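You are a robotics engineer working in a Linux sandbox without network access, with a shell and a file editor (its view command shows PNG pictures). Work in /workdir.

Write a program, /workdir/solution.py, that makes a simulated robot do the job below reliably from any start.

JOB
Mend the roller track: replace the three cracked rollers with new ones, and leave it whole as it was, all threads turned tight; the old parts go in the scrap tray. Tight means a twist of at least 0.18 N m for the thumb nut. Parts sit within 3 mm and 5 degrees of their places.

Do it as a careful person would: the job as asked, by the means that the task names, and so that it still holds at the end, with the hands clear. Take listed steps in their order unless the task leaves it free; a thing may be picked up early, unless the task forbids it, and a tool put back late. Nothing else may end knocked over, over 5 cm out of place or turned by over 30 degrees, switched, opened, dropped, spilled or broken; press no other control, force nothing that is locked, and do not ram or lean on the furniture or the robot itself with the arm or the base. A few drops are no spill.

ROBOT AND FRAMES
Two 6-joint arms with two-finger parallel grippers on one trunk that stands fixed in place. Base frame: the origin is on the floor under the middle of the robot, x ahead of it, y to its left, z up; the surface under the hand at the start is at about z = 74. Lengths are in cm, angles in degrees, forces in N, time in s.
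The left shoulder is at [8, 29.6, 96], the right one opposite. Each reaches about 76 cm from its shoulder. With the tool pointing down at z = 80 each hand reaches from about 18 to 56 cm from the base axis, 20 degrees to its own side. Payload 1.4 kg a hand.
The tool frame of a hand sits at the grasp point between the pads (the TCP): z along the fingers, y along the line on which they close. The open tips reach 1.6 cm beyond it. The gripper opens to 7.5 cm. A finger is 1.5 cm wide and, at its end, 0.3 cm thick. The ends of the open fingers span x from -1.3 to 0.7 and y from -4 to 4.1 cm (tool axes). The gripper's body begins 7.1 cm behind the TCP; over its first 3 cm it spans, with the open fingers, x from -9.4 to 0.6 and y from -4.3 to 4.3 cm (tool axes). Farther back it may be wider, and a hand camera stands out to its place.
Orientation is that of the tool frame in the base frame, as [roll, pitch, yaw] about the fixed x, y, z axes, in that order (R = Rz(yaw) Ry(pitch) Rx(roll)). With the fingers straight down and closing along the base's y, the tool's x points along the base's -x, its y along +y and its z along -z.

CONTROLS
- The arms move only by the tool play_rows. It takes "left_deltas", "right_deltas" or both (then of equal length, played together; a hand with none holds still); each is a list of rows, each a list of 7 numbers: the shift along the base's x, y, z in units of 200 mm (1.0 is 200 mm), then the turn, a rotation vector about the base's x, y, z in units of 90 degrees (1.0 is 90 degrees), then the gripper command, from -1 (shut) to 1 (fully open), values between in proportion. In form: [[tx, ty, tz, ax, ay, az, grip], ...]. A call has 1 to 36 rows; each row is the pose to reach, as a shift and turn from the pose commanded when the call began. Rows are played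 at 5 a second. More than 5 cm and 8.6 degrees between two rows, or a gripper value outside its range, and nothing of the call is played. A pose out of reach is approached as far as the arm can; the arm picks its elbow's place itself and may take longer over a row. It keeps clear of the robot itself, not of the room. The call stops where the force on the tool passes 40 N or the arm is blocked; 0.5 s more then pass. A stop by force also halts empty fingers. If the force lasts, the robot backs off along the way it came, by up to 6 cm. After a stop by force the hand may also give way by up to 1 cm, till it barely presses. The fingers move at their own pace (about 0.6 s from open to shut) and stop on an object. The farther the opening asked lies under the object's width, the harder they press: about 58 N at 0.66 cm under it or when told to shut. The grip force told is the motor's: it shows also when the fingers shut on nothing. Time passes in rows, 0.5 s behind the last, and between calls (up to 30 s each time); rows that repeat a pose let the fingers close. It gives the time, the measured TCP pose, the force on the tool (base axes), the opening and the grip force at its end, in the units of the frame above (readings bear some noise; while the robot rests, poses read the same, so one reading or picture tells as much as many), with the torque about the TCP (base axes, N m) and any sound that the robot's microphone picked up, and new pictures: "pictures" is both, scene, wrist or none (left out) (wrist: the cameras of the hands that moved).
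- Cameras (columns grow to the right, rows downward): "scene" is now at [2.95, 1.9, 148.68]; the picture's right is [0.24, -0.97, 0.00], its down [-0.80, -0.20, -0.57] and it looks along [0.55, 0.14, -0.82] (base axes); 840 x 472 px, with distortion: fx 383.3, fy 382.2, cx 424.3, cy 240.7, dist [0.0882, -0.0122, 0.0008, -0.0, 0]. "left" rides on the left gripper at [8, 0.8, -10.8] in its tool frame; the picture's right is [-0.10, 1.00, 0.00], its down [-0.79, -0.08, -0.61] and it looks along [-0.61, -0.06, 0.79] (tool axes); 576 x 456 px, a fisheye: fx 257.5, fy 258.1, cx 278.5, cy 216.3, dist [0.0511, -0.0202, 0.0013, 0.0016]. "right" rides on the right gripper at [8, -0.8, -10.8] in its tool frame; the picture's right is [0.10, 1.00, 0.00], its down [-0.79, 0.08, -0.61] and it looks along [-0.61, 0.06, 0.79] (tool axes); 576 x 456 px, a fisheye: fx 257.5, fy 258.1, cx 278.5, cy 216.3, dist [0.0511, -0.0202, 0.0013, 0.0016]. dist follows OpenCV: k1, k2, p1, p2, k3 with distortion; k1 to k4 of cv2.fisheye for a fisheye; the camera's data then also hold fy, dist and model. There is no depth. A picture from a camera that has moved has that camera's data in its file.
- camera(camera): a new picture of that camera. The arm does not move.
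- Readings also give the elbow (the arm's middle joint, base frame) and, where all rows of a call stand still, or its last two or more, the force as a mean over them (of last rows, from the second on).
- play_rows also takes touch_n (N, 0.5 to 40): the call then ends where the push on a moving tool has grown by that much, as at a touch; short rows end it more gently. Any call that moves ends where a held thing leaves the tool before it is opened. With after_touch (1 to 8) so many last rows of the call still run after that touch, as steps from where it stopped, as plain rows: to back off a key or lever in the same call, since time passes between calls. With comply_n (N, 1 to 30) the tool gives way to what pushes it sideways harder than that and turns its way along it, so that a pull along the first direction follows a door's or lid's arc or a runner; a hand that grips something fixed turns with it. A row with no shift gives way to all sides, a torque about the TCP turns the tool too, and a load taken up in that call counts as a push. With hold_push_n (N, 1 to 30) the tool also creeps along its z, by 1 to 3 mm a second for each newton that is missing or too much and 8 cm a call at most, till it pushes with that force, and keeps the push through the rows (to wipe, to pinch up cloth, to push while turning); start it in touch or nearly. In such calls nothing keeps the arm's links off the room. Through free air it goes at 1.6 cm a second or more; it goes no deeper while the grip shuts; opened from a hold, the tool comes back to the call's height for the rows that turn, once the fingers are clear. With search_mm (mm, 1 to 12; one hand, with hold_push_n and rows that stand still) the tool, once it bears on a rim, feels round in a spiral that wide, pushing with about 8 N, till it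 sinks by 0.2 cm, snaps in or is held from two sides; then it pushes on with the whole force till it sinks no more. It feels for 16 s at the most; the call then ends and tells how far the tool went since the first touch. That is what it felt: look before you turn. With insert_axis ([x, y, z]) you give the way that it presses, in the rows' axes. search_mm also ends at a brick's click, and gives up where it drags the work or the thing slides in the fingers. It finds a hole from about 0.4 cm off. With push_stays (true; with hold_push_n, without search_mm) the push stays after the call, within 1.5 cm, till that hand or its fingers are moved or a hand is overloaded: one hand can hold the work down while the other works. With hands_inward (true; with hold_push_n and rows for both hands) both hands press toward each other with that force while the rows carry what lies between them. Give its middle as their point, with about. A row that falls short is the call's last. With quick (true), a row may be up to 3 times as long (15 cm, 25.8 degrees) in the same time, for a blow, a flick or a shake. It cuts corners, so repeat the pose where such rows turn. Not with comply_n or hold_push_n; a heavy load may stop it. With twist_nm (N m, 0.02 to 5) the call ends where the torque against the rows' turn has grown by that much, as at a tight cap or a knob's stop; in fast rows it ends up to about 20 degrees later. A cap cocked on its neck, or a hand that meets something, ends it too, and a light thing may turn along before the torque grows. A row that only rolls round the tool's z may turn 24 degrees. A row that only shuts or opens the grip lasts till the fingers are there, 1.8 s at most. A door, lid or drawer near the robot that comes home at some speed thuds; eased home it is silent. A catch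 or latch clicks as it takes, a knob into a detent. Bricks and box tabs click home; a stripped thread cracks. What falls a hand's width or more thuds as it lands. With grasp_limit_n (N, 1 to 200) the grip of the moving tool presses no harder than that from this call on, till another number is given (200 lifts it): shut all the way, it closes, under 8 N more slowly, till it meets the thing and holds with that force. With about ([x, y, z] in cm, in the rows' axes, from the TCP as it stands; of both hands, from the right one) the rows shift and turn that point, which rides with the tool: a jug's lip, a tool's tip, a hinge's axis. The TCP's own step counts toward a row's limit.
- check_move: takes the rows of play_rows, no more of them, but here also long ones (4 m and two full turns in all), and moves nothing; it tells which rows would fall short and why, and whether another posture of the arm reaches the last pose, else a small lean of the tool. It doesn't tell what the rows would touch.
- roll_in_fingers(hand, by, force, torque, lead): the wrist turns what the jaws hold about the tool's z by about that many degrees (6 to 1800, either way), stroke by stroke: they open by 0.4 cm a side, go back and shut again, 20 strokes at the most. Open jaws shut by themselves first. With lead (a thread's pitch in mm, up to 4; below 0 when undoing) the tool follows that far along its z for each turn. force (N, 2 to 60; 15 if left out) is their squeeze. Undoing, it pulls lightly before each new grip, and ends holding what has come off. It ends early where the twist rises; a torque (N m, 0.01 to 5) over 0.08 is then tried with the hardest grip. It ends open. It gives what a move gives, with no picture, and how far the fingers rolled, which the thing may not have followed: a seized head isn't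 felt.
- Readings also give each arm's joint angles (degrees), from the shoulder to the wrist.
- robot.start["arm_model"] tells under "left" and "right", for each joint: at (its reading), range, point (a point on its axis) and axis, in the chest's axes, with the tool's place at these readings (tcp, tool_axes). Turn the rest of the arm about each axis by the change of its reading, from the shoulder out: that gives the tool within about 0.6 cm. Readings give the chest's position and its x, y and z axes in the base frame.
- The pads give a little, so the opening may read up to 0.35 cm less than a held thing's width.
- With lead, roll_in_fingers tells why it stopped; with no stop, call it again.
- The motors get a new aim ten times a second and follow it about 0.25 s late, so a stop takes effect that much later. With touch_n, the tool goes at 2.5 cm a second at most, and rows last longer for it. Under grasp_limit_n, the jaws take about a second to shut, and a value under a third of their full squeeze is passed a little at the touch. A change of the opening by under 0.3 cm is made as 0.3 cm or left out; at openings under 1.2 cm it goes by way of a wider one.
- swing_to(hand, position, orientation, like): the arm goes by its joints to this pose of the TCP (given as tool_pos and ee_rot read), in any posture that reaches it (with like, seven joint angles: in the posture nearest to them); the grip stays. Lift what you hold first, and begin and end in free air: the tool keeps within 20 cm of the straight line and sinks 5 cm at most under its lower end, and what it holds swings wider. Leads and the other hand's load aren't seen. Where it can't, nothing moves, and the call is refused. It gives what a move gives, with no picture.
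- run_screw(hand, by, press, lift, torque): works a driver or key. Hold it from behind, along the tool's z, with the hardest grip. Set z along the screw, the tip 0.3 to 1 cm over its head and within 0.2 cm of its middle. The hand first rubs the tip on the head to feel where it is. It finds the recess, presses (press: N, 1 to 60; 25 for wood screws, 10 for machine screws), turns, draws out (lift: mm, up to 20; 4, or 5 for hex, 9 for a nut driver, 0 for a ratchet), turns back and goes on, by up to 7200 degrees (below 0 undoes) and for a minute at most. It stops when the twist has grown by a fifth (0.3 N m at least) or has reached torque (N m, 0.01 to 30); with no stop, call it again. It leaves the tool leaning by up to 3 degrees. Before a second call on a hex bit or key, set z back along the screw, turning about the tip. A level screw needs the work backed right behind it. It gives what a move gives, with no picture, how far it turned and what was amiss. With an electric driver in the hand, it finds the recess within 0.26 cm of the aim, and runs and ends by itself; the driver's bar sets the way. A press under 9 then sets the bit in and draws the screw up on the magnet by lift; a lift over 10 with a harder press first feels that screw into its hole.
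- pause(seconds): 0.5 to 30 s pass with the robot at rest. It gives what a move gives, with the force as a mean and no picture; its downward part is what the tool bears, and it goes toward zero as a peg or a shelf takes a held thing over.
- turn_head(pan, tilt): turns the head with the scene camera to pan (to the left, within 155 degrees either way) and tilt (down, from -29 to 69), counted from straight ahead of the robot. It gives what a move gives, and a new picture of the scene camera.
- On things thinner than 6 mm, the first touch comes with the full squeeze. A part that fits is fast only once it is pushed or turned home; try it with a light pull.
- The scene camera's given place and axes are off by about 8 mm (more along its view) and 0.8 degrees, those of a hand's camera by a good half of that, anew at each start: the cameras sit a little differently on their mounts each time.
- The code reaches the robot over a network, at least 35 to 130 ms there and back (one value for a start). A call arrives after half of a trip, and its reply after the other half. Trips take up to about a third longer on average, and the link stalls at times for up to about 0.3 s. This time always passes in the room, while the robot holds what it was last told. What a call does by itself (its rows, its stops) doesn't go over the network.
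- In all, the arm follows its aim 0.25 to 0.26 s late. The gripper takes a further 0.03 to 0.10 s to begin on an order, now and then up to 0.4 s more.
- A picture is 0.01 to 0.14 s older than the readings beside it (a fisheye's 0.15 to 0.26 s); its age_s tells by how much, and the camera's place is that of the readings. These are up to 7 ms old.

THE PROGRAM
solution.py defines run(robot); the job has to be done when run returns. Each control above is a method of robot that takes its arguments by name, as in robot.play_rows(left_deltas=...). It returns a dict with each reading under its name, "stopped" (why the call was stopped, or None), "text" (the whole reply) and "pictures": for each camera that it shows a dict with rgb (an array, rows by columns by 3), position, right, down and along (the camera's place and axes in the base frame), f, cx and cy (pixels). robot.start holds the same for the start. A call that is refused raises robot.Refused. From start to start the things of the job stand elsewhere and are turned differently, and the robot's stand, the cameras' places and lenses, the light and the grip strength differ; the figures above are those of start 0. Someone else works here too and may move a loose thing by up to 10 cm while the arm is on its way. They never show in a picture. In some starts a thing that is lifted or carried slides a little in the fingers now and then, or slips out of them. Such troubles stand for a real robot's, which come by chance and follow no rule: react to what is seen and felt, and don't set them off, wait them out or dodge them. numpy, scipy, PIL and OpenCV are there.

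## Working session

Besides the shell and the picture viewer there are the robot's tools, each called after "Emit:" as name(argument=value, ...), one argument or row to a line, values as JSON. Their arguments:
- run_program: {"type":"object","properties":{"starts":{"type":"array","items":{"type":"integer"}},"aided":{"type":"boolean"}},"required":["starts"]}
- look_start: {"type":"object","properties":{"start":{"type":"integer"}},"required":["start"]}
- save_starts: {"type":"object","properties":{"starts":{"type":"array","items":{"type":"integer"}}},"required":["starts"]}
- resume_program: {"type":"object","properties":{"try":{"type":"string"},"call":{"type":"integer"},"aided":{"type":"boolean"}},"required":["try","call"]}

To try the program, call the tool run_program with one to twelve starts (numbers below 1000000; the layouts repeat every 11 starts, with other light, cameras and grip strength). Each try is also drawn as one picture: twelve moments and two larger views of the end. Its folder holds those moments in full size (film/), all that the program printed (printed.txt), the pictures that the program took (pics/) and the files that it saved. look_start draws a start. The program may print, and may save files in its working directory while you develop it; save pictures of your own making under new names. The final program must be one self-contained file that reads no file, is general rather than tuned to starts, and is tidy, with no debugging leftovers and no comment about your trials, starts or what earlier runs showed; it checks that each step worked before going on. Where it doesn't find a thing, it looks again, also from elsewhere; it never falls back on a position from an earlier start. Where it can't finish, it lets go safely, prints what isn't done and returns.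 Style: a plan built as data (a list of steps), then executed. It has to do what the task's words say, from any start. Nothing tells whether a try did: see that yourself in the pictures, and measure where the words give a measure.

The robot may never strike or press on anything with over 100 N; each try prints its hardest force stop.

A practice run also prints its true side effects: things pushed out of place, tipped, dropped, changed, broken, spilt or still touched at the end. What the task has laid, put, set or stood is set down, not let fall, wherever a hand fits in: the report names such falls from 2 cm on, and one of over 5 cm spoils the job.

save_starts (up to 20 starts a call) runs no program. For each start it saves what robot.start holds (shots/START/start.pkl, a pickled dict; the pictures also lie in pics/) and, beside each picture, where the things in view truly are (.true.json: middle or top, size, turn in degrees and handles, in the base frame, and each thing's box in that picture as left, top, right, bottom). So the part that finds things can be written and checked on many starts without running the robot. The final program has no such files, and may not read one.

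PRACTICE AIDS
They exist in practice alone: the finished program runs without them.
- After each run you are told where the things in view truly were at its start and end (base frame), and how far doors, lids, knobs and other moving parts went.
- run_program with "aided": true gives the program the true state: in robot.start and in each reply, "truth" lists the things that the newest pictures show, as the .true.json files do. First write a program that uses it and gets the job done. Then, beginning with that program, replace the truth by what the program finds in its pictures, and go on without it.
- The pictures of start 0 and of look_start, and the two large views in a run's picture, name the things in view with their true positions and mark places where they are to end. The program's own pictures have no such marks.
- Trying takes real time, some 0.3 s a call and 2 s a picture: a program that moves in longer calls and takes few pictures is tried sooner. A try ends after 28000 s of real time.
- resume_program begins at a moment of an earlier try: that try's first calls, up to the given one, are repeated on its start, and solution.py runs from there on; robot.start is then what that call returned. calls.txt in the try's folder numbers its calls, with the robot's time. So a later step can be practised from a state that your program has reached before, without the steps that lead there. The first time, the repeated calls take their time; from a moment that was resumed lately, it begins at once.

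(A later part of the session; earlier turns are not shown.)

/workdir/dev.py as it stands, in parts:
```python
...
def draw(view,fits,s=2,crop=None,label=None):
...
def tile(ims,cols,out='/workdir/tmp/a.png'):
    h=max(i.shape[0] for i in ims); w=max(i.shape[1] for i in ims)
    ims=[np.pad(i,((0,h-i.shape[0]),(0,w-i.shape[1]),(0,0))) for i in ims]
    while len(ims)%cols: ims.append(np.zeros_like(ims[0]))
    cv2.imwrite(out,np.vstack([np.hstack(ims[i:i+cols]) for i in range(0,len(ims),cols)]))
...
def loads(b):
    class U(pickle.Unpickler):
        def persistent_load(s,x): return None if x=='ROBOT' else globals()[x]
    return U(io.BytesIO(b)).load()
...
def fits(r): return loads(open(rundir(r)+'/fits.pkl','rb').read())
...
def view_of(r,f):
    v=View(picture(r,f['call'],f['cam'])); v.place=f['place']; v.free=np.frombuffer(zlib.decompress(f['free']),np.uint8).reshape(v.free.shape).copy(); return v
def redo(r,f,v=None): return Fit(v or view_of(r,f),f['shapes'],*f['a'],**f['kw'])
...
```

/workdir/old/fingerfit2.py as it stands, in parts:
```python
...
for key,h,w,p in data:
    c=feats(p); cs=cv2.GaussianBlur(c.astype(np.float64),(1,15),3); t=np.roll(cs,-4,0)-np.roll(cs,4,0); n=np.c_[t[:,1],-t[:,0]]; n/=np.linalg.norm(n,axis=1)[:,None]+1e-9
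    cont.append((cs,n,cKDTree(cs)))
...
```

Emit:
run_program(
  starts=[1,2,3,4,5,6,7,8,9,10,11,12],
  aided=true,
)

```text
start 1: the program ran to its end; ended at 868 s after 452 calls; force stops 0; side effects: none; picture: runs/044_start1/film.png
truly, at the start (base frame, cm): track frame middle [55.5, 19.2, 77.6], turned -86.0 degrees; blue roller middle [49.3, 51.7, 76.4], turned -95.0 degrees; blue roller middle [54.9, 27.0, 78.0], turned -86.0 degrees; blue roller middle [48.9, 46.5, 76.4], turned -95.0 degrees; blue roller middle [55.6, 16.6, 78.0], turned -86.0 degrees; blue roller middle [56.0, 11.4, 78.0], turned -86.0 degrees; blue roller middle [48.5, 41.3, 76.4], turned -95.0 degrees; guide bar middle [46.8, 18.6, 79.4], turned -86.0 degrees; guide bar middle [64.1, 19.8, 79.4], turned -86.0 degrees; thumb nut middle [46.8, 18.6, 80.9], turned -86.0 degrees; thumb nut middle [64.1, 19.8, 80.9], turned -86.0 degrees; cracked roller middle [54.5, 32.2, 78.0], turned -86.0 degrees; cracked roller middle [55.3, 21.8, 78.0], turned -86.0 degrees; cracked roller middle [56.4, 6.2, 78.0], turned -86.0 degrees; scrap top [57.8, -8.3, 74.4], turned -90.0 degrees; roller rest middle [48.9, 46.4, 74.6], turned -95.0 degrees
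truly, at the end (base frame, cm): track frame middle [55.4, 19.2, 77.6], turned -86.0 degrees; blue roller middle [56.4, 6.3, 78.0], turned -86.0 degrees; blue roller middle [54.9, 27.1, 78.0], turned -86.0 degrees; blue roller middle [55.3, 21.9, 78.0], turned -86.0 degrees; blue roller middle [55.6, 16.7, 78.0], turned -86.0 degrees; blue roller middle [56.0, 11.5, 78.0], turned -86.0 degrees; blue roller middle [54.6, 32.2, 78.0], turned -86.0 degrees; guide bar middle [46.9, 18.6, 79.4], turned -86.0 degrees; guide bar middle [64.1, 19.8, 79.4], turned -86.0 degrees; thumb nut middle [46.8, 18.6, 81.6], turned -100.0 degrees; thumb nut middle [64.1, 19.8, 80.9], turned -86.0 degrees; cracked roller middle [57.7, -12.6, 76.0], turned -88.0 degrees; cracked roller middle [57.7, -4.1, 76.0], turned -96.0 degrees; cracked roller middle [57.7, -8.6, 76.0], turned -91.0 degrees; scrap top [57.7, -8.0, 74.4], turned -91.0 degrees; glasses case middle [42.8, -37.0, 75.8], turned -3.0 degrees
Could not take off the near guide bar: injected slip
Could not put the guide bar back: injected slip
The track is mended.
pics 167 real 1297s

start 2: the program ran to its end; ended at 894 s after 469 calls; force stops 0; side effects: none; picture: runs/044_start2/film.png
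truly, at the start (base frame, cm): track frame middle [53.8, 13.7, 77.6], turned -80.0 degrees; blue roller middle [56.9, 49.8, 76.4], turned -120.0 degrees; blue roller middle [52.4, 21.4, 78.0], turned -80.0 degrees; blue roller middle [54.3, 45.3, 76.4], turned -120.0 degrees; blue roller middle [54.2, 11.1, 78.0], turned -80.0 degrees; blue roller middle [55.2, 6.0, 78.0], turned -80.0 degrees; blue roller middle [51.7, 40.8, 76.4], turned -120.0 degrees; guide bar middle [45.2, 12.1, 79.4], turned -80.0 degrees; guide bar middle [62.3, 15.2, 79.4], turned -80.0 degrees; thumb nut middle [45.2, 12.1, 80.9], turned -80.0 degrees; thumb nut middle [62.3, 15.2, 80.9], turned -80.0 degrees; cracked roller middle [51.4, 26.5, 78.0], turned -80.0 degrees; cracked roller middle [53.3, 16.2, 78.0], turned -80.0 degrees; cracked roller middle [56.1, 0.9, 78.0], turned -80.0 degrees; scrap top [52.8, -13.3, 74.4], turned -90.0 degrees; scrap tray middle [52.8, -13.3, 76.0], turned -90.0 degrees
truly, at the end (base frame, cm): track frame middle [53.7, 13.7, 77.6], turned -80.0 degrees; blue roller middle [55.9, 0.9, 78.0], turned -80.0 degrees; blue roller middle [52.3, 21.4, 78.0], turned -80.0 degrees; blue roller middle [53.3, 16.3, 78.0], turned -79.0 degrees; blue roller middle [54.2, 11.2, 78.0], turned -80.0 degrees; blue roller middle [55.1, 6.1, 78.0], turned -80.0 degrees; blue roller middle [51.5, 26.5, 78.0], turned -79.0 degrees; guide bar middle [45.3, 12.1, 79.4], turned -80.0 degrees; guide bar middle [62.3, 15.2, 79.4], turned -80.0 degrees; thumb nut middle [45.2, 12.1, 81.7], turned -83.0 degrees; thumb nut middle [62.3, 15.2, 80.9], turned -80.0 degrees; cracked roller middle [52.5, -17.4, 76.0], turned -86.0 degrees; cracked roller middle [52.6, -8.3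, 76.0], turned -94.0 degrees; cracked roller middle [52.3, -12.6, 76.0], turned -90.0 degrees; scrap top [52.8, -13.0, 74.4], turned -91.0 degrees; glasses case middle [37.8, -42.0, 75.8], turned -3.0 degrees
Could not fit a sound roller as number 3: injected slip
Could not fit a sound roller as number 6: injected slip
The track is mended.
pics 174 real 1291s

start 3: the program ran to its end; ended at 536 s after 249 calls; force stops 0; side effects: none; picture: runs/044_start3/film.png
truly, at the start (base frame, cm): track frame middle [53.1, 19.4, 77.6], turned -84.0 degrees; blue roller middle [53.9, 53.0, 76.4], turned -95.0 degrees; blue roller middle [52.4, 27.2, 78.0], turned -84.0 degrees; blue roller middle [53.4, 47.8, 76.4], turned -95.0 degrees; blue roller middle [53.4, 16.8, 78.0], turned -84.0 degrees; blue roller middle [53.9, 11.6, 78.0], turned -84.0 degrees; blue roller middle [52.9, 42.7, 76.4], turned -95.0 degrees; guide bar middle [44.5, 18.5, 79.4], turned -84.0 degrees; guide bar middle [61.8, 20.2, 79.4], turned -84.0 degrees; thumb nut middle [44.5, 18.5, 80.9], turned -84.0 degrees; thumb nut middle [61.8, 20.2, 80.9], turned -84.0 degrees; cracked roller middle [51.9, 32.3, 78.0], turned -84.0 degrees; cracked roller middle [52.9, 22.0, 78.0], turned -84.0 degrees; cracked roller middle [54.4, 6.5, 78.0], turned -84.0 degrees; scrap top [52.8, -8.3, 74.4], turned -90.0 degrees; scrap tray middle [52.8, -8.3, 76.0], turned -90.0 degrees
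truly, at the end (base frame, cm): track frame middle [53.1, 19.4, 77.6], turned -84.0 degrees; blue roller middle [54.2, 53.1, 76.4], turned -95.0 degrees; blue roller middle [52.4, 27.2, 78.0], turned -84.0 degrees; blue roller middle [57.0, 47.6, 76.4], turned -95.0 degrees; blue roller middle [53.4, 16.9, 78.0], turned -84.0 degrees; blue roller middle [53.9, 11.7, 78.0], turned -84.0 degrees; blue roller middle [37.7, 50.1, 75.6], turned -83.0 degrees; guide bar middle [39.7, 17.4, 74.8], turned -84.0 degrees; guide bar middle [61.8, 20.2, 79.4], turned -84.0 degrees; thumb nut middle [34.7, 17.7, 74.7], turned -111.0 degrees; thumb nut middle [61.8, 20.2, 80.9], turned -84.0 degrees; cracked roller middle [52.5, -11.3, 76.0], turned -89.0 degrees; cracked roller middle [52.9, 22.1, 78.0], turned -84.0 degrees; cracked roller middle [54.4, 6.5, 78.0], turned -84.0 degrees; scrap top [52.8, -8.3, 74.4], turned -90.0 degrees; glasses case middle [37.8, -37.0, 75.8], turned -3.0 degrees
Could not fit a sound roller as number 1: injected slip
Could not take stock: something lies where the sound roller was to go
Could not take stock: something lies where the sound roller was to go
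Could not take stock: something lies where the sound roller was to go
Could not take stock: something lies where the sound roller was to go
Could not take stock: something lies where the sound roller was to go
Could not take stock: something lies where the sound roller was to go
Not done: fit a sound roller as number 1; scrap cracked roller 3; fit a sound roller as number 3; scrap cracked roller 6; fit a sound roller as number 6; check the rollers; put the guide bar back; start the thumb nut; tighten the thumb nut; check the rollers once more; look the track over and clear the hand
pics 72 real 812s

start 4: the program ran to its end; ended at 1219 s after 630 calls; force stops 0; side effects: none; picture: runs/044_start4/film.png
truly, at the start (base frame, cm): track frame middle [53.7, 13.9, 77.6], turned -84.0 degrees; blue roller middle [41.2, 48.3, 76.4], turned -59.0 degrees; blue roller middle [53.0, 21.7, 78.0], turned -84.0 degrees; blue roller middle [43.8, 43.8, 76.4], turned -59.0 degrees; blue roller middle [54.0, 11.4, 78.0], turned -84.0 degrees; blue roller middle [54.5, 6.2, 78.0], turned -84.0 degrees; blue roller middle [46.5, 39.4, 76.4], turned -59.0 degrees; guide bar middle [45.1, 13.1, 79.4], turned -84.0 degrees; guide bar middle [62.4, 14.8, 79.4], turned -84.0 degrees; thumb nut middle [45.1, 13.1, 80.9], turned -84.0 degrees; thumb nut middle [62.4, 14.8, 80.9], turned -84.0 degrees; cracked roller middle [52.5, 26.9, 78.0], turned -84.0 degrees; cracked roller middle [53.5, 16.5, 78.0], turned -84.0 degrees; cracked roller middle [55.0, 1.0, 78.0], turned -84.0 degrees; scrap top [52.8, -13.3, 74.4], turned -90.0 degrees; roller rest middle [43.9, 43.8, 74.6], turned -59.0 degrees
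truly, at the end (base frame, cm): track frame middle [53.7, 13.9, 77.6], turned -84.0 degrees; blue roller middle [53.5, 16.6, 78.0], turned -84.0 degrees; blue roller middle [52.9, 21.8, 78.0], turned -84.0 degrees; blue roller middle [55.0, 1.0, 78.0], turned -84.0 degrees; blue roller middle [53.9, 11.4, 78.0], turned -84.0 degrees; blue roller middle [54.4, 6.2, 78.0], turned -84.0 degrees; blue roller middle [52.6, 27.0, 78.0], turned -84.0 degrees; guide bar middle [45.0, 13.0, 79.4], turned -84.0 degrees; guide bar middle [62.3, 14.8, 79.4], turned -84.0 degrees; thumb nut middle [45.0, 13.1, 81.6], turned -97.0 degrees; thumb nut middle [62.3, 14.8, 80.9], turned -84.0 degrees; cracked roller middle [52.7, -18.7, 76.0], turned -90.0 degrees; cracked roller middle [52.4, -9.9, 76.0], turned -93.0 degrees; cracked roller middle [53.6, -15.0, 76.0], turned -94.0 degrees; scrap top [52.7, -13.6, 74.4], turned -90.0 degrees; glasses case middle [37.8, -42.0, 75.8], turned -3.0 degrees
Could not take off the near thumb nut: injected slip
Could not take off the near thumb nut: stopped in row 16 (left hand): the held thing left the tool
Could not take off the near guide bar: injected slip
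Could not take off the near guide bar: injected slip
Could not fit a sound roller as number 1: injected slip
Could not fit a sound roller as number 3: injected slip
Could not scrap cracked roller 6: injected slip
Could not fit a sound roller as number 6: injected slip
Could not fit a sound roller as number 6: the sound roller has to be gripped anew
Could not start the thumb nut: the thumb nut is not where it was
The track is mended.
pics 233 real 1849s

start 5: the program ran to its end; ended at 939 s after 489 calls; force stops 0; side effects: none; picture: runs/044_start5/film.png
truly, at the start (base frame, cm): track frame middle [54.6, 13.3, 77.6], turned -86.0 degrees; blue roller middle [53.8, 48.0, 76.4], turned -100.0 degrees; blue roller middle [54.0, 21.1, 78.0], turned -86.0 degrees; blue roller middle [52.9, 42.9, 76.4], turned -100.0 degrees; blue roller middle [54.8, 10.7, 78.0], turned -86.0 degrees; blue roller middle [55.2, 5.5, 78.0], turned -86.0 degrees; blue roller middle [52.1, 37.8, 76.4], turned -100.0 degrees; guide bar middle [45.9, 12.7, 79.4], turned -86.0 degrees; guide bar middle [63.3, 13.9, 79.4], turned -86.0 degrees; thumb nut middle [45.9, 12.7, 80.9], turned -86.0 degrees; thumb nut middle [63.3, 13.9, 80.9], turned -86.0 degrees; cracked roller middle [53.6, 26.3, 78.0], turned -86.0 degrees; cracked roller middle [54.4, 15.9, 78.0], turned -86.0 degrees; cracked roller middle [55.5, 0.4, 78.0], turned -86.0 degrees; scrap top [52.8, -13.3, 74.4], turned -90.0 degrees; scrap tray middle [52.8, -13.3, 76.0], turned -90.0 degrees
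truly, at the end (base frame, cm): track frame middle [54.6, 13.3, 77.6], turned -86.0 degrees; blue roller middle [55.5, 0.4, 78.0], turned -86.0 degrees; blue roller middle [54.0, 21.2, 78.0], turned -86.0 degrees; blue roller middle [54.4, 16.0, 78.0], turned -86.0 degrees; blue roller middle [54.8, 10.8, 78.0], turned -86.0 degrees; blue roller middle [55.1, 5.6, 78.0], turned -86.0 degrees; blue roller middle [53.7, 26.4, 78.0], turned -86.0 degrees; guide bar middle [46.0, 12.7, 79.4], turned -86.0 degrees; guide bar middle [63.3, 14.0, 79.4], turned -86.0 degrees; thumb nut middle [45.9, 12.7, 81.6], turned -100.0 degrees; thumb nut middle [63.3, 14.0, 80.9], turned -86.0 degrees; cracked roller middle [52.8, -17.6, 76.0], turned -92.0 degrees; cracked roller middle [53.0, -8.8, 76.0], turned -97.0 degrees; cracked roller middle [53.1, -12.6, 76.0], turned -92.0 degrees; scrap top [52.9, -12.6, 74.4], turned -92.0 degrees; glasses case middle [37.8, -42.0, 75.8], turned -3.0 degrees
Could not take off the near guide bar: stopped in row 3 (left hand): the held thing left the tool
Could not fit a sound roller as number 6: injected slip
Could not take stock: something lies where the sound roller was to go
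Could not take stock: the place is out of reach
The track is mended.
pics 174 real 1377s

start 6: the program ran to its end; ended at 838 s after 440 calls; force stops 0; side effects: none; picture: runs/044_start6/film.png
truly, at the start (base frame, cm): track frame middle [54.3, 14.0, 77.6], turned -86.0 degrees; blue roller middle [40.2, 46.5, 76.4], turned -83.0 degrees; blue roller middle [53.7, 21.8, 78.0], turned -86.0 degrees; blue roller middle [40.8, 41.3, 76.4], turned -83.0 degrees; blue roller middle [54.5, 11.4, 78.0], turned -86.0 degrees; blue roller middle [54.8, 6.2, 78.0], turned -86.0 degrees; blue roller middle [41.5, 36.1, 76.4], turned -83.0 degrees; guide bar middle [45.6, 13.4, 79.4], turned -86.0 degrees; guide bar middle [63.0, 14.6, 79.4], turned -86.0 degrees; thumb nut middle [45.6, 13.4, 80.9], turned -86.0 degrees; thumb nut middle [63.0, 14.6, 80.9], turned -86.0 degrees; cracked roller middle [53.4, 27.0, 78.0], turned -86.0 degrees; cracked roller middle [54.1, 16.6, 78.0], turned -86.0 degrees; cracked roller middle [55.2, 1.1, 78.0], turned -86.0 degrees; scrap top [52.8, -13.3, 74.4], turned -90.0 degrees; roller rest middle [40.8, 41.2, 74.6], turned -83.0 degrees
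truly, at the end (base frame, cm): track frame middle [54.3, 14.0, 77.6], turned -86.0 degrees; blue roller middle [55.2, 1.1, 78.0], turned -86.0 degrees; blue roller middle [53.7, 21.9, 78.0], turned -86.0 degrees; blue roller middle [54.1, 16.7, 78.0], turned -86.0 degrees; blue roller middle [54.5, 11.5, 78.0], turned -86.0 degrees; blue roller middle [54.8, 6.3, 78.0], turned -86.0 degrees; blue roller middle [53.4, 27.0, 78.0], turned -86.0 degrees; guide bar middle [45.7, 13.4, 79.4], turned -86.0 degrees; guide bar middle [63.0, 14.6, 79.4], turned -86.0 degrees; thumb nut middle [45.6, 13.4, 81.6], turned -101.0 degrees; thumb nut middle [63.0, 14.6, 80.9], turned -86.0 degrees; cracked roller middle [53.8, -17.1, 76.0], turned -89.0 degrees; cracked roller middle [52.6, -13.8, 76.0], turned -89.0 degrees; cracked roller middle [52.5, -10.3, 76.0], turned -92.0 degrees; scrap top [52.6, -12.5, 74.4], turned -93.0 degrees; glasses case middle [37.8, -42.0, 75.8], turned -3.0 degrees
Could not take off the near guide bar: injected slip
Could not scrap cracked roller 1: injected slip
The track is mended.
pics 162 real 1299s

start 7: the program ran to its end; ended at 582 s after 233 calls; force stops 0; side effects: none; picture: runs/044_start7/film.png
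truly, at the start (base frame, cm): track frame middle [54.8, 12.6, 77.6], turned -85.0 degrees; blue roller middle [41.7, 47.7, 76.4], turned -78.0 degrees; blue roller middle [54.1, 20.4, 78.0], turned -85.0 degrees; blue roller middle [42.8, 42.6, 76.4], turned -78.0 degrees; blue roller middle [55.0, 10.0, 78.0], turned -85.0 degrees; blue roller middle [55.5, 4.8, 78.0], turned -85.0 degrees; blue roller middle [43.9, 37.6, 76.4], turned -78.0 degrees; guide bar middle [46.1, 11.8, 79.4], turned -85.0 degrees; guide bar middle [63.5, 13.4, 79.4], turned -85.0 degrees; thumb nut middle [46.1, 11.8, 80.9], turned -85.0 degrees; thumb nut middle [63.5, 13.4, 80.9], turned -85.0 degrees; cracked roller middle [53.6, 25.6, 78.0], turned -85.0 degrees; cracked roller middle [54.6, 15.2, 78.0], turned -85.0 degrees; cracked roller middle [56.0, -0.3, 78.0], turned -85.0 degrees; scrap top [52.8, -13.3, 74.4], turned -90.0 degrees; glasses case middle [37.8, -42.0, 75.8], turned -3.0 degrees
truly, at the end (base frame, cm): track frame middle [54.8, 12.6, 77.6], turned -85.0 degrees; blue roller middle [41.7, 47.7, 76.4], turned -78.0 degrees; blue roller middle [54.1, 20.3, 78.0], turned -85.0 degrees; blue roller middle [42.8, 42.6, 76.4], turned -78.0 degrees; blue roller middle [55.0, 9.9, 78.0], turned -85.0 degrees; blue roller middle [55.5, 4.8, 78.0], turned -85.0 degrees; blue roller middle [43.9, 37.6, 76.4], turned -78.0 degrees; guide bar middle [46.1, 11.8, 79.4], turned -85.0 degrees; guide bar middle [63.5, 13.4, 79.4], turned -85.0 degrees; thumb nut middle [45.8, 15.5, 81.0], turned -42.0 degrees; thumb nut middle [63.5, 13.4, 80.9], turned -85.0 degrees; cracked roller middle [53.6, 25.5, 78.0], turned -85.0 degrees; cracked roller middle [54.6, 15.1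, 78.0], turned -85.0 degrees; cracked roller middle [56.0, -0.4, 78.0], turned -85.0 degrees; scrap top [52.8, -13.3, 74.4], turned -90.0 degrees; glasses case middle [37.8, -42.0, 75.8], turned -3.0 degrees
Could not take off the near thumb nut: injected slip
Could not take off the near thumb nut: the thumb nut is not where it was
Could not take off the near thumb nut: the thumb nut is out of reach
Could not take off the near thumb nut: the thumb nut is not where it was
Could not take off the near thumb nut: the thumb nut is not between the fingers
Could not take off the near thumb nut: the thumb nut is out of reach
Not done: take off the near thumb nut; take off the near guide bar; scrap cracked roller 1; fit a sound roller as number 1; scrap cracked roller 3; fit a sound roller as number 3; scrap cracked roller 6; fit a sound roller as number 6; check the rollers; put the guide bar back; start the thumb nut; tighten the thumb nut; check the rollers once more; look the track over and clear the hand
pics 74 real 806s

start 8: the program ran to its end; ended at 713 s after 375 calls; force stops 0; side effects: none; picture: runs/044_start8/film.png
truly, at the start (base frame, cm): track frame middle [54.5, 13.6, 77.6], turned -89.0 degrees; blue roller middle [46.8, 49.1, 76.4], turned -62.0 degrees; blue roller middle [54.4, 21.4, 78.0], turned -89.0 degrees; blue roller middle [49.2, 44.5, 76.4], turned -62.0 degrees; blue roller middle [54.6, 11.0, 78.0], turned -89.0 degrees; blue roller middle [54.7, 5.8, 78.0], turned -89.0 degrees; blue roller middle [51.7, 39.9, 76.4], turned -62.0 degrees; guide bar middle [45.9, 13.4, 79.4], turned -89.0 degrees; guide bar middle [63.2, 13.8, 79.4], turned -89.0 degrees; thumb nut middle [45.9, 13.4, 80.9], turned -89.0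 degrees; thumb nut middle [63.2, 13.8, 80.9], turned -89.0 degrees; cracked roller middle [54.3, 26.6, 78.0], turned -89.0 degrees; cracked roller middle [54.5, 16.2, 78.0], turned -89.0 degrees; cracked roller middle [54.8, 0.6, 78.0], turned -89.0 degrees; scrap top [52.8, -13.3, 74.4], turned -90.0 degrees; roller rest middle [49.3, 44.4, 74.6], turned -62.0 degrees
truly, at the end (base frame, cm): track frame middle [54.5, 13.6, 77.6], turned -89.0 degrees; blue roller middle [54.8, 0.7, 78.0], turned -89.0 degrees; blue roller middle [54.4, 21.5, 78.0], turned -89.0 degrees; blue roller middle [54.5, 16.3, 78.0], turned -89.0 degrees; blue roller middle [54.6, 11.1, 78.0], turned -89.0 degrees; blue roller middle [54.7, 5.9, 78.0], turned -89.0 degrees; blue roller middle [54.3, 26.7, 78.0], turned -89.0 degrees; guide bar middle [45.9, 13.5, 79.4], turned -89.0 degrees; guide bar middle [63.2, 13.8, 79.4], turned -89.0 degrees; thumb nut middle [45.8, 13.4, 81.6], turned -97.0 degrees; thumb nut middle [63.2, 13.8, 80.9], turned -89.0 degrees; cracked roller middle [52.5, -17.2, 76.0], turned -86.0 degrees; cracked roller middle [52.8, -8.8, 76.0], turned -96.0 degrees; cracked roller middle [52.6, -12.7, 76.0], turned -91.0 degrees; scrap top [52.8, -12.9, 74.4], turned -91.0 degrees; glasses case middle [37.8, -42.0, 75.8], turned -3.0 degrees
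The track is mended.
pics 137 real 1146s

start 9: the program ran to its end; ended at 1412 s after 665 calls; force stops 0; side effects: rt guide0 on the floor; picture: runs/044_start9/film.png
truly, at the start (base frame, cm): track frame middle [53.4, 18.4, 77.6], turned -83.0 degrees; blue roller middle [52.0, 55.5, 76.4], turned -84.0 degrees; blue roller middle [52.4, 26.1, 78.0], turned -83.0 degrees; blue roller middle [52.5, 50.4, 76.4], turned -84.0 degrees; blue roller middle [53.7, 15.8, 78.0], turned -83.0 degrees; blue roller middle [54.4, 10.6, 78.0], turned -83.0 degrees; blue roller middle [53.1, 45.2, 76.4], turned -84.0 degrees; guide bar middle [44.8, 17.3, 79.4], turned -83.0 degrees; guide bar middle [62.0, 19.5, 79.4], turned -83.0 degrees; thumb nut middle [44.8, 17.3, 80.9], turned -83.0 degrees; thumb nut middle [62.0, 19.5, 80.9], turned -83.0 degrees; cracked roller middle [51.7, 31.3, 78.0], turned -83.0 degrees; cracked roller middle [53.1, 21.0, 78.0], turned -83.0 degrees; cracked roller middle [55.1, 5.5, 78.0], turned -83.0 degrees; scrap top [52.8, -8.3, 74.4], turned -90.0 degrees; scrap tray middle [52.8, -8.3, 76.0], turned -90.0 degrees
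truly, at the end (base frame, cm): track frame middle [53.4, 18.4, 77.6], turned -83.0 degrees; blue roller middle [54.9, 5.5, 78.0], turned -83.0 degrees; blue roller middle [52.6, 26.1, 78.0], turned -83.0 degrees; blue roller middle [53.0, 21.0, 78.0], turned -83.0 degrees; blue roller middle [53.7, 15.9, 78.0], turned -83.0 degrees; blue roller middle [54.4, 10.7, 78.0], turned -83.0 degrees; blue roller middle [51.8, 31.3, 78.0], turned -82.0 degrees; guide bar middle [37.0, 50.4, 0.8], turned -3.0 degrees; guide bar middle [62.0, 19.5, 79.4], turned -83.0 degrees; thumb nut middle [35.0, 16.0, 74.7], turned -107.0 degrees; thumb nut middle [62.0, 19.5, 80.9], turned -83.0 degrees; cracked roller middle [52.6, -12.6, 76.0], turned -86.0 degrees; cracked roller middle [52.8, -4.0, 76.0], turned -97.0 degrees; cracked roller middle [52.6, -8.8, 76.0], turned -91.0 degrees; scrap top [52.8, -8.0, 74.4], turned -91.0 degrees; glasses case middle [37.8, -37.0, 75.8], turned -3.0 degrees
Could not scrap cracked roller 1: injected slip
Could not scrap the loose cracked roller: the cracked roller is not where it was
Could not scrap the loose cracked roller: the cracked roller is not where it was
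Could not scrap the loose cracked roller: the cracked roller is not where it was
Could not scrap the loose cracked roller: the cracked roller is out of reach
Could not put the guide bar back: injected slip
Could not take stock: injected slip
Could not put the guide bar back: the guide bar is not to be seen
Could not put the guide bar back: the guide bar is not to be seen
Could not put the guide bar back: the guide bar is not to be seen
Could not put the guide bar back: the guide bar is not to be seen
Could not put the guide bar back: the guide bar is not to be seen
Could not put the guide bar back: the guide bar is not to be seen
Not done: put the guide bar back; start the thumb nut; tighten the thumb nut; check the rollers once more; look the track over and clear the hand
pics 261 real 1898s

start 10: the program ran to its end; ended at 850 s after 435 calls; force stops 0; side effects: none; picture: runs/044_start10/film.png
truly, at the start (base frame, cm): track frame middle [53.9, 13.4, 77.6], turned -81.0 degrees; blue roller middle [46.5, 48.8, 76.4], turned -95.0 degrees; blue roller middle [52.7, 21.1, 78.0], turned -81.0 degrees; blue roller middle [46.0, 43.6, 76.4], turned -95.0 degrees; blue roller middle [54.3, 10.9, 78.0], turned -81.0 degrees; blue roller middle [55.1, 5.7, 78.0], turned -81.0 degrees; blue roller middle [45.6, 38.5, 76.4], turned -95.0 degrees; guide bar middle [45.3, 12.1, 79.4], turned -81.0 degrees; guide bar middle [62.5, 14.8, 79.4], turned -81.0 degrees; thumb nut middle [45.3, 12.1, 80.9], turned -81.0 degrees; thumb nut middle [62.5, 14.8, 80.9], turned -81.0 degrees; cracked roller middle [51.9, 26.3, 78.0], turned -81.0 degrees; cracked roller middle [53.5, 16.0, 78.0], turned -81.0 degrees; cracked roller middle [55.9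, 0.6, 78.0], turned -81.0 degrees; scrap top [52.8, -13.3, 74.4], turned -90.0 degrees; roller rest middle [46.0, 43.6, 74.6], turned -95.0 degrees
truly, at the end (base frame, cm): track frame middle [53.9, 13.4, 77.6], turned -81.0 degrees; blue roller middle [55.9, 0.7, 78.0], turned -81.0 degrees; blue roller middle [52.7, 21.2, 78.0], turned -81.0 degrees; blue roller middle [53.6, 16.1, 78.0], turned -81.0 degrees; blue roller middle [54.3, 11.0, 78.0], turned -81.0 degrees; blue roller middle [55.1, 5.8, 78.0], turned -81.0 degrees; blue roller middle [52.1, 26.3, 78.0], turned -81.0 degrees; guide bar middle [45.2, 12.2, 79.4], turned -81.0 degrees; guide bar middle [62.5, 14.8, 79.4], turned -81.0 degrees; thumb nut middle [45.3, 12.1, 81.6], turned -92.0 degrees; thumb nut middle [62.5, 14.8, 80.9], turned -81.0 degrees; cracked roller middle [52.9, -17.6, 76.0], turned -89.0 degrees; cracked roller middle [52.9, -8.9, 76.0], turned -95.0 degrees; cracked roller middle [53.0, -12.9, 76.0], turned -90.0 degrees; scrap top [52.9, -12.9, 74.4], turned -91.0 degrees; glasses case middle [37.8, -42.0, 75.8], turned -3.0 degrees
Could not fit a sound roller as number 1: injected slip
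Could not put the guide bar back: injected slip
Could not put the guide bar back: the guide bar lay too near something
The track is mended.
pics 159 real 1246s

start 11: the program ran to its end; ended at 775 s after 405 calls; force stops 0; side effects: none; picture: runs/044_start11/film.png
truly, at the start (base frame, cm): track frame middle [54.2, 12.7, 77.6], turned -84.0 degrees; blue roller middle [41.6, 46.4, 76.4], turned -66.0 degrees; blue roller middle [53.5, 20.5, 78.0], turned -84.0 degrees; blue roller middle [43.8, 41.7, 76.4], turned -66.0 degrees; blue roller middle [54.5, 10.1, 78.0], turned -84.0 degrees; blue roller middle [55.0, 5.0, 78.0], turned -84.0 degrees; blue roller middle [45.9, 37.0, 76.4], turned -66.0 degrees; guide bar middle [45.6, 11.9, 79.4], turned -84.0 degrees; guide bar middle [62.9, 13.6, 79.4], turned -84.0 degrees; thumb nut middle [45.6, 11.9, 80.9], turned -84.0 degrees; thumb nut middle [62.9, 13.6, 80.9], turned -84.0 degrees; cracked roller middle [53.0, 25.7, 78.0], turned -84.0 degrees; cracked roller middle [54.0, 15.3, 78.0], turned -84.0 degrees; cracked roller middle [55.5, -0.2, 78.0], turned -84.0 degrees; scrap top [52.8, -13.3, 74.4], turned -90.0 degrees; roller rest middle [43.8, 41.6, 74.6], turned -66.0 degrees
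truly, at the end (base frame, cm): track frame middle [54.3, 12.7, 77.6], turned -84.0 degrees; blue roller middle [55.7, -0.2, 78.0], turned -84.0 degrees; blue roller middle [53.5, 20.4, 78.0], turned -84.0 degrees; blue roller middle [54.2, 15.3, 78.0], turned -84.0 degrees; blue roller middle [54.5, 10.1, 78.0], turned -84.0 degrees; blue roller middle [55.0, 4.9, 78.0], turned -84.0 degrees; blue roller middle [53.2, 25.7, 78.0], turned -84.0 degrees; guide bar middle [45.7, 11.8, 79.4], turned -84.0 degrees; guide bar middle [62.9, 13.6, 79.4], turned -84.0 degrees; thumb nut middle [45.6, 11.9, 81.6], turned -96.0 degrees; thumb nut middle [62.9, 13.6, 80.9], turned -84.0 degrees; cracked roller middle [53.7, -13.4, 76.0], turned -97.0 degrees; cracked roller middle [53.2, -10.1, 76.0], turned -97.0 degrees; cracked roller middle [52.7, -18.4, 76.0], turned -92.0 degrees; scrap top [53.3, -13.7, 74.4], turned -89.0 degrees; glasses case middle [37.8, -42.0, 75.8], turned -3.0 degrees
The track is mended.
pics 150 real 1203s

start 12: the program ran to its end; ended at 865 s after 446 calls; force stops 0; side effects: none; picture: runs/044_start12/film.png
truly, at the start (base frame, cm): track frame middle [55.5, 19.2, 77.6], turned -86.0 degrees; blue roller middle [49.3, 51.7, 76.4], turned -95.0 degrees; blue roller middle [54.9, 27.0, 78.0], turned -86.0 degrees; blue roller middle [48.9, 46.5, 76.4], turned -95.0 degrees; blue roller middle [55.6, 16.6, 78.0], turned -86.0 degrees; blue roller middle [56.0, 11.4, 78.0], turned -86.0 degrees; blue roller middle [48.5, 41.3, 76.4], turned -95.0 degrees; guide bar middle [46.8, 18.6, 79.4], turned -86.0 degrees; guide bar middle [64.1, 19.8, 79.4], turned -86.0 degrees; thumb nut middle [46.8, 18.6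, 80.9], turned -86.0 degrees; thumb nut middle [64.1, 19.8, 80.9], turned -86.0 degrees; cracked roller middle [54.5, 32.2, 78.0], turned -86.0 degrees; cracked roller middle [55.3, 21.8, 78.0], turned -86.0 degrees; cracked roller middle [56.4, 6.2, 78.0], turned -86.0 degrees; scrap top [57.8, -8.3, 74.4], turned -90.0 degrees; roller rest middle [48.9, 46.4, 74.6], turned -95.0 degrees
truly, at the end (base frame, cm): track frame middle [55.4, 19.2, 77.6], turned -86.0 degrees; blue roller middle [56.4, 6.2, 78.0], turned -86.0 degrees; blue roller middle [54.9, 27.1, 78.0], turned -86.0 degrees; blue roller middle [55.2, 21.9, 78.0], turned -86.0 degrees; blue roller middle [55.6, 16.7, 78.0], turned -86.0 degrees; blue roller middle [56.0, 11.5, 78.0], turned -86.0 degrees; blue roller middle [54.5, 32.2, 78.0], turned -86.0 degrees; guide bar middle [46.8, 18.5, 79.4], turned -86.0 degrees; guide bar middle [64.1, 19.8, 79.4], turned -86.0 degrees; thumb nut middle [46.8, 18.6, 81.6], turned -99.0 degrees; thumb nut middle [64.1, 19.8, 80.9], turned -86.0 degrees; cracked roller middle [57.7, -12.5, 76.0], turned -88.0 degrees; cracked roller middle [57.7, -4.1, 76.0], turned -97.0 degrees; cracked roller middle [57.6, -9.0, 76.0], turned -91.0 degrees; scrap top [57.7, -8.0, 74.4], turned -91.0 degrees; glasses case middle [42.8, -37.0, 75.8], turned -3.0 degrees
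Could not take off the near thumb nut: injected slip
Could not fit a sound roller as number 1: injected slip
Could not fit a sound roller as number 6: injected slip
The track is mended.
pics 162 real 1352s
```

```bash
cd /workdir && cp old/final_038.py solution.py; f(){ ./lg 044_start$1/ 190 2>/dev/null; cat runs/044_start$1/log.txt | sed 's/np.float64//g;s/array//g;s/  */ /g;s/, [0-9]*)/)/g' | tr -d "()'" | cut -c1-170; }; for s in 3 5; do echo == $s; f $s | sed -n '/INJECT sound/,$p' | head -14; done; echo == 7; f 7 | sed -n '/INJECT/,$p' | head -26
```

```text
== 3
[177 392s] INJECT sound roller [-1.61 13.04 5.85 -0.05 8.41 0.01] [fit_roller, bring, steer, travel, settle]
[179 394s] TROUBLE fit a sound roller as number 1 injected slip [fit_roller, bring, steer, travel, settle, press, play]
[183 402s] track in scene 0.9541617237083333
[185 408s] held unseen sound roller 0.55 0.53 70
[187 414s] lowered sound roller [ 1.55 0.55 1.58 1.29 -3.84 -0.49] [-1.4 -0.7 7.4]
[189 415s] held unseen sound roller 0.41 0.44 59
[189 415s] TROUBLE take stock something lies where the sound roller was to go [take_stock, put_aside]
[193 422s] track in scene 0.9609178943816726
[195 428s] held unseen sound roller 0.63 0.62 91
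[197 434s] lowered sound roller [ 1.63 0.85 1.63 1.73 -3.71 -0.18] [-0.9 -0.6 7.6]
[199 435s] held unseen sound roller 0.39 0.37 56
[199 435s] TROUBLE take stock something lies where the sound roller was to go [take_stock, put_aside]
[203 442s] track in scene 0.9505811509051415
[205 448s] held unseen sound roller 0.61 0.56 91
== 5
[347 686s] INJECT sound roller [ -1.68 -12.94 5.74 0.24 8.22 0.09] [fit_roller, bring, steer, travel, settle]
[349 688s] TROUBLE fit a sound roller as number 6 injected slip [fit_roller, bring, steer, travel, settle, press, play]
[353 698s] track in scene 0.9616992025890551
[355 704s] held unseen sound roller 0.6 0.6 74
[357 710s] lowered sound roller [ 1.26 0.35 1.24 1.05 -3.19 -0.06] [-1.2 0.1 4.9]
[359 711s] TROUBLE take stock something lies where the sound roller was to go [take_stock, put_aside]
[363 719s] track in scene 0.9608476394484069
[364 723s] !! ["left hand out of reach, approached as far as the arm can: row 13 row 13: the arm would meet the robots body; short by 0.4 cm and 1.0 degrees"]
[368 730s] !! ["left hand out of reach, approached as far as the arm can: row 2 row 2: the arm would meet the robots body; short by 0.6 cm and 1.0 degrees"]
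[369 730s] !! ["left hand out of reach, approached as far as the arm can: row 1 row 1: the arm would meet the robots body; short by 1.3 cm and 1.0 degrees"]
[370 731s] !! ["left hand out of reach, approached as far as the arm can: row 1 row 1: the arm would meet the robots body; short by 1.5 cm and 2.0 degrees"]
[371 732s] !! ["left hand out of reach, approached as far as the arm can: row 1 row 1: the arm would meet the robots body; short by 1.2 cm and 1.0 degrees"]
[372 733s] !! ["left hand out of reach, approached as far as the arm can: row 1 row 1: the arm would meet the robots body; short by 1.4 cm and 2.0 degrees"]
[373 734s] !! ["left hand out of reach, approached as far as the arm can: row 1 row 1: the arm would meet the robots body; short by 1.3 cm and 1.0 degrees"]
== 7
[98 254s] INJECT thumb nut [ -8.8 -0.09 9.26 0.76 0.43 159.62] [remove_nut, lift, move]
[100 256s] TROUBLE take off the near thumb nut injected slip [remove_nut, lift, move, play]
[105 266s] track in scene 0.9256981697323099
[107 272s] sits sound roller 7.8 0.94 62 0.32
[109 276s] sits sound roller -2.6 0.97 48 0.21
[109 276s] sits sound roller -7.8 0.96 65 0.16
[109 276s] STEP take off the near thumb nut
[111 282s] spot thumb nut [] 0
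[115 295s] spot thumb nut [] 0
[119 307s] spot thumb nut [0.63, 0.62, 37, [45.85, 15.81, 81.8 , -0. , -0. , 0. ], 0.7] 3
[119 307s] crowding 0
[127 317s] unseen thumb nut 0.38 0.33 26
[127 317s] TROUBLE take off the near thumb nut the thumb nut is not where it was [remove_nut, take, steer, <lambda>, see]
[132 326s] track in scene 0.9219900493745096
[134 333s] sits sound roller 7.8 0.95 64 0.36
[136 337s] sits sound roller -2.6 1.0 56 0.16
[136 337s] sits sound roller -7.8 1.0 68 0.19
[136 337s] STEP take off the near thumb nut
[138 343s] spot thumb nut [] 0
[142 355s] spot thumb nut [] 0
[146 367s] spot thumb nut [] 0
[148 371s] spot thumb nut [] 0
[150 375s] spot thumb nut [0.79, 0.71, 29, [63.43, -0.23, 79.51, -0. , -0. , -0. ], 23.0] 1
[150 375s] TROUBLE take off the near thumb nut the thumb nut is out of reach [remove_nut, take]
[155 386s] track in scene 0.9209130932705568
[157 393s] sits sound roller 7.8 0.98 67 0.4
```

```bash
cd /workdir && f(){ cat runs/044_start$1/log.txt | sed 's/np.float64//g;s/array//g;s/  */ /g;s/, [0-9]*)/)/g' | tr -d "()'" | cut -c1-170; }; echo == 9; f 9 | sed -n '/INJECT/,$p' | grep -v -E "sits|track in scene|STEP" | head -26;  f 9 | sed -n '/INJECT guide/,$p' | head -8; echo == 4; f 4 | sed -n '/STEP start the thumb/,$p' | head -6
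```

```text
== 9
[158 350s] INJECT cracked roller [ -5.16 -7.88 10.96 -10.24 5.43 -4.69] [scrap_roller, find, look_for, travel, settle]
[160 353s] TROUBLE scrap cracked roller 1 injected slip [scrap_roller, find, look_for, travel, settle, press, play]
[171 375s] spot cracked roller [0.75, 0.72, 48, [59.64, 8.23, 78.61, 1.18, 19.52, -7. ], 9.6] 3
[171 375s] crowding 0
[175 382s] unseen cracked roller 0.27 0.19 47
[175 382s] TROUBLE scrap the loose cracked roller the cracked roller is not where it was [scrap_roller, take, steer, <lambda>, see]
[186 406s] spot cracked roller [] 0
[190 420s] spot cracked roller [0.95, 0.71, 44, [50.89, 31.09, 75.02, -0.07, 0.96, 8.08], 22.3] 1
[190 420s] crowding 0
[194 430s] unseen cracked roller 0.19 0.14 15
[194 430s] TROUBLE scrap the loose cracked roller the cracked roller is not where it was [scrap_roller, take, steer, <lambda>, see]
[205 453s] spot cracked roller [0.82, 0.81, 27, [ 45.22, 26.98, 75.71, -0.97, -1.08, -83.22], 6.8] 1
[205 453s] crowding 4
[210 466s] unseen cracked roller 0.05 0.03 2
[210 466s] TROUBLE scrap the loose cracked roller the cracked roller is not where it was [scrap_roller, take, draw_clear, steer, <lambda>, see]
[221 492s] spot cracked roller [0.61, 0.73, 68, [47.92, -5.79, 80.76, 0.28, -0.6 , 51.52], 32.9] 1
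[221 492s] TROUBLE scrap the loose cracked roller the cracked roller is out of reach [scrap_roller, take]
[234 526s] spot cracked roller [0.85, 0.82, 204, [49.35, 8.46, 80.43, -0. , 5.73, 1.34], 1.0] 9
[234 526s] crowding 0
[240 535s] take cracked roller [ 0.08 -0. 0.05 0.16 -0.67 -0.17]
[246 542s] spot scrap tray [0.95, 0.87, 220, [53.42, -7.91, 75.89, -0.9 , 0.93, 0.73], 0.6] 1
[246 542s] tray 00000000000000000000000000000000000000000000000000000000000000000
[246 542s] lane -3.9
[250 552s] lowered cracked roller [ 0.03 -0.01 0.25 -0.18 -0.1 -0.04] [0.7 0.7 1.3]
[254 563s] spot sound roller [0.88, 0.84, 211, [53.26, 45.42, 76.31, -0. , 0. , 6.28], 0.1] 1
[254 563s] crowding 0
[436 848s] INJECT guide bar [-8.84 -0.43 8.42 -0.31 0.43 0.01] [seat_bar, bring, steer, travel, settle]
[438 851s] TROUBLE put the guide bar back injected slip [seat_bar, bring, steer, travel, settle, press, play]
[441 856s] INJECT guide bar [-22.43 29.49 23.99 -0.27 -1.17 81.8 ] [take_stock, find_track, travel, settle]
[442 857s] !! [heard: thud, thud]
[443 859s] TROUBLE take stock injected slip [take_stock, find_track, travel, settle, press, play]
[448 865s] track in scene 0.9536923768412774
[450 869s] spot guide bar [] 0
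[464 906s] sits sound roller 13.0 0.86 92 0.22
== 4
[580 1113s] STEP start the thumb nut
[582 1117s] spot thumb nut [0.98, 0.96, 74, [35.21, 11.22, 74.87, -0.05, 0. , 6.17], 0.1] 6
[582 1117s] crowding 0
[586 1123s] unseen thumb nut 0.0 0.0 0
[586 1123s] TROUBLE start the thumb nut the thumb nut is not where it was [start_nut, take, steer, <lambda>, see]
[591 1133s] track in scene 0.9873140281140003
```

```bash
cd /workdir && cat > tmp/v.py <<'E'
exec(open('/workdir/dev.py').read())
ims=[]
for r,cs in (('044_start7',(111,119,127)),('044_start4',(584,586)),('044_start9',(171,234)),('044_start3',(185,))):
    F,_=loads(open('/workdir/runs/'+r+'/fits.pkl','rb').read())
    rundir=lambda r:'/workdir/runs/'+r
    for c in cs:
        fs=[f for f in F if f['call']==c and len(f['shapes'])<6]; v=view_of(r,fs[0]); f=max(fs,key=lambda f:f['share']*f['count'])
        ims.append(draw(v,[redo(r,f,v)],1.5,(140,30,300,270),f"{r[4:]} {c} {f['share']:.2f} {f['count']}"))
tile(ims,4)
E
python tmp/v.py
```

```text
(no output)
```

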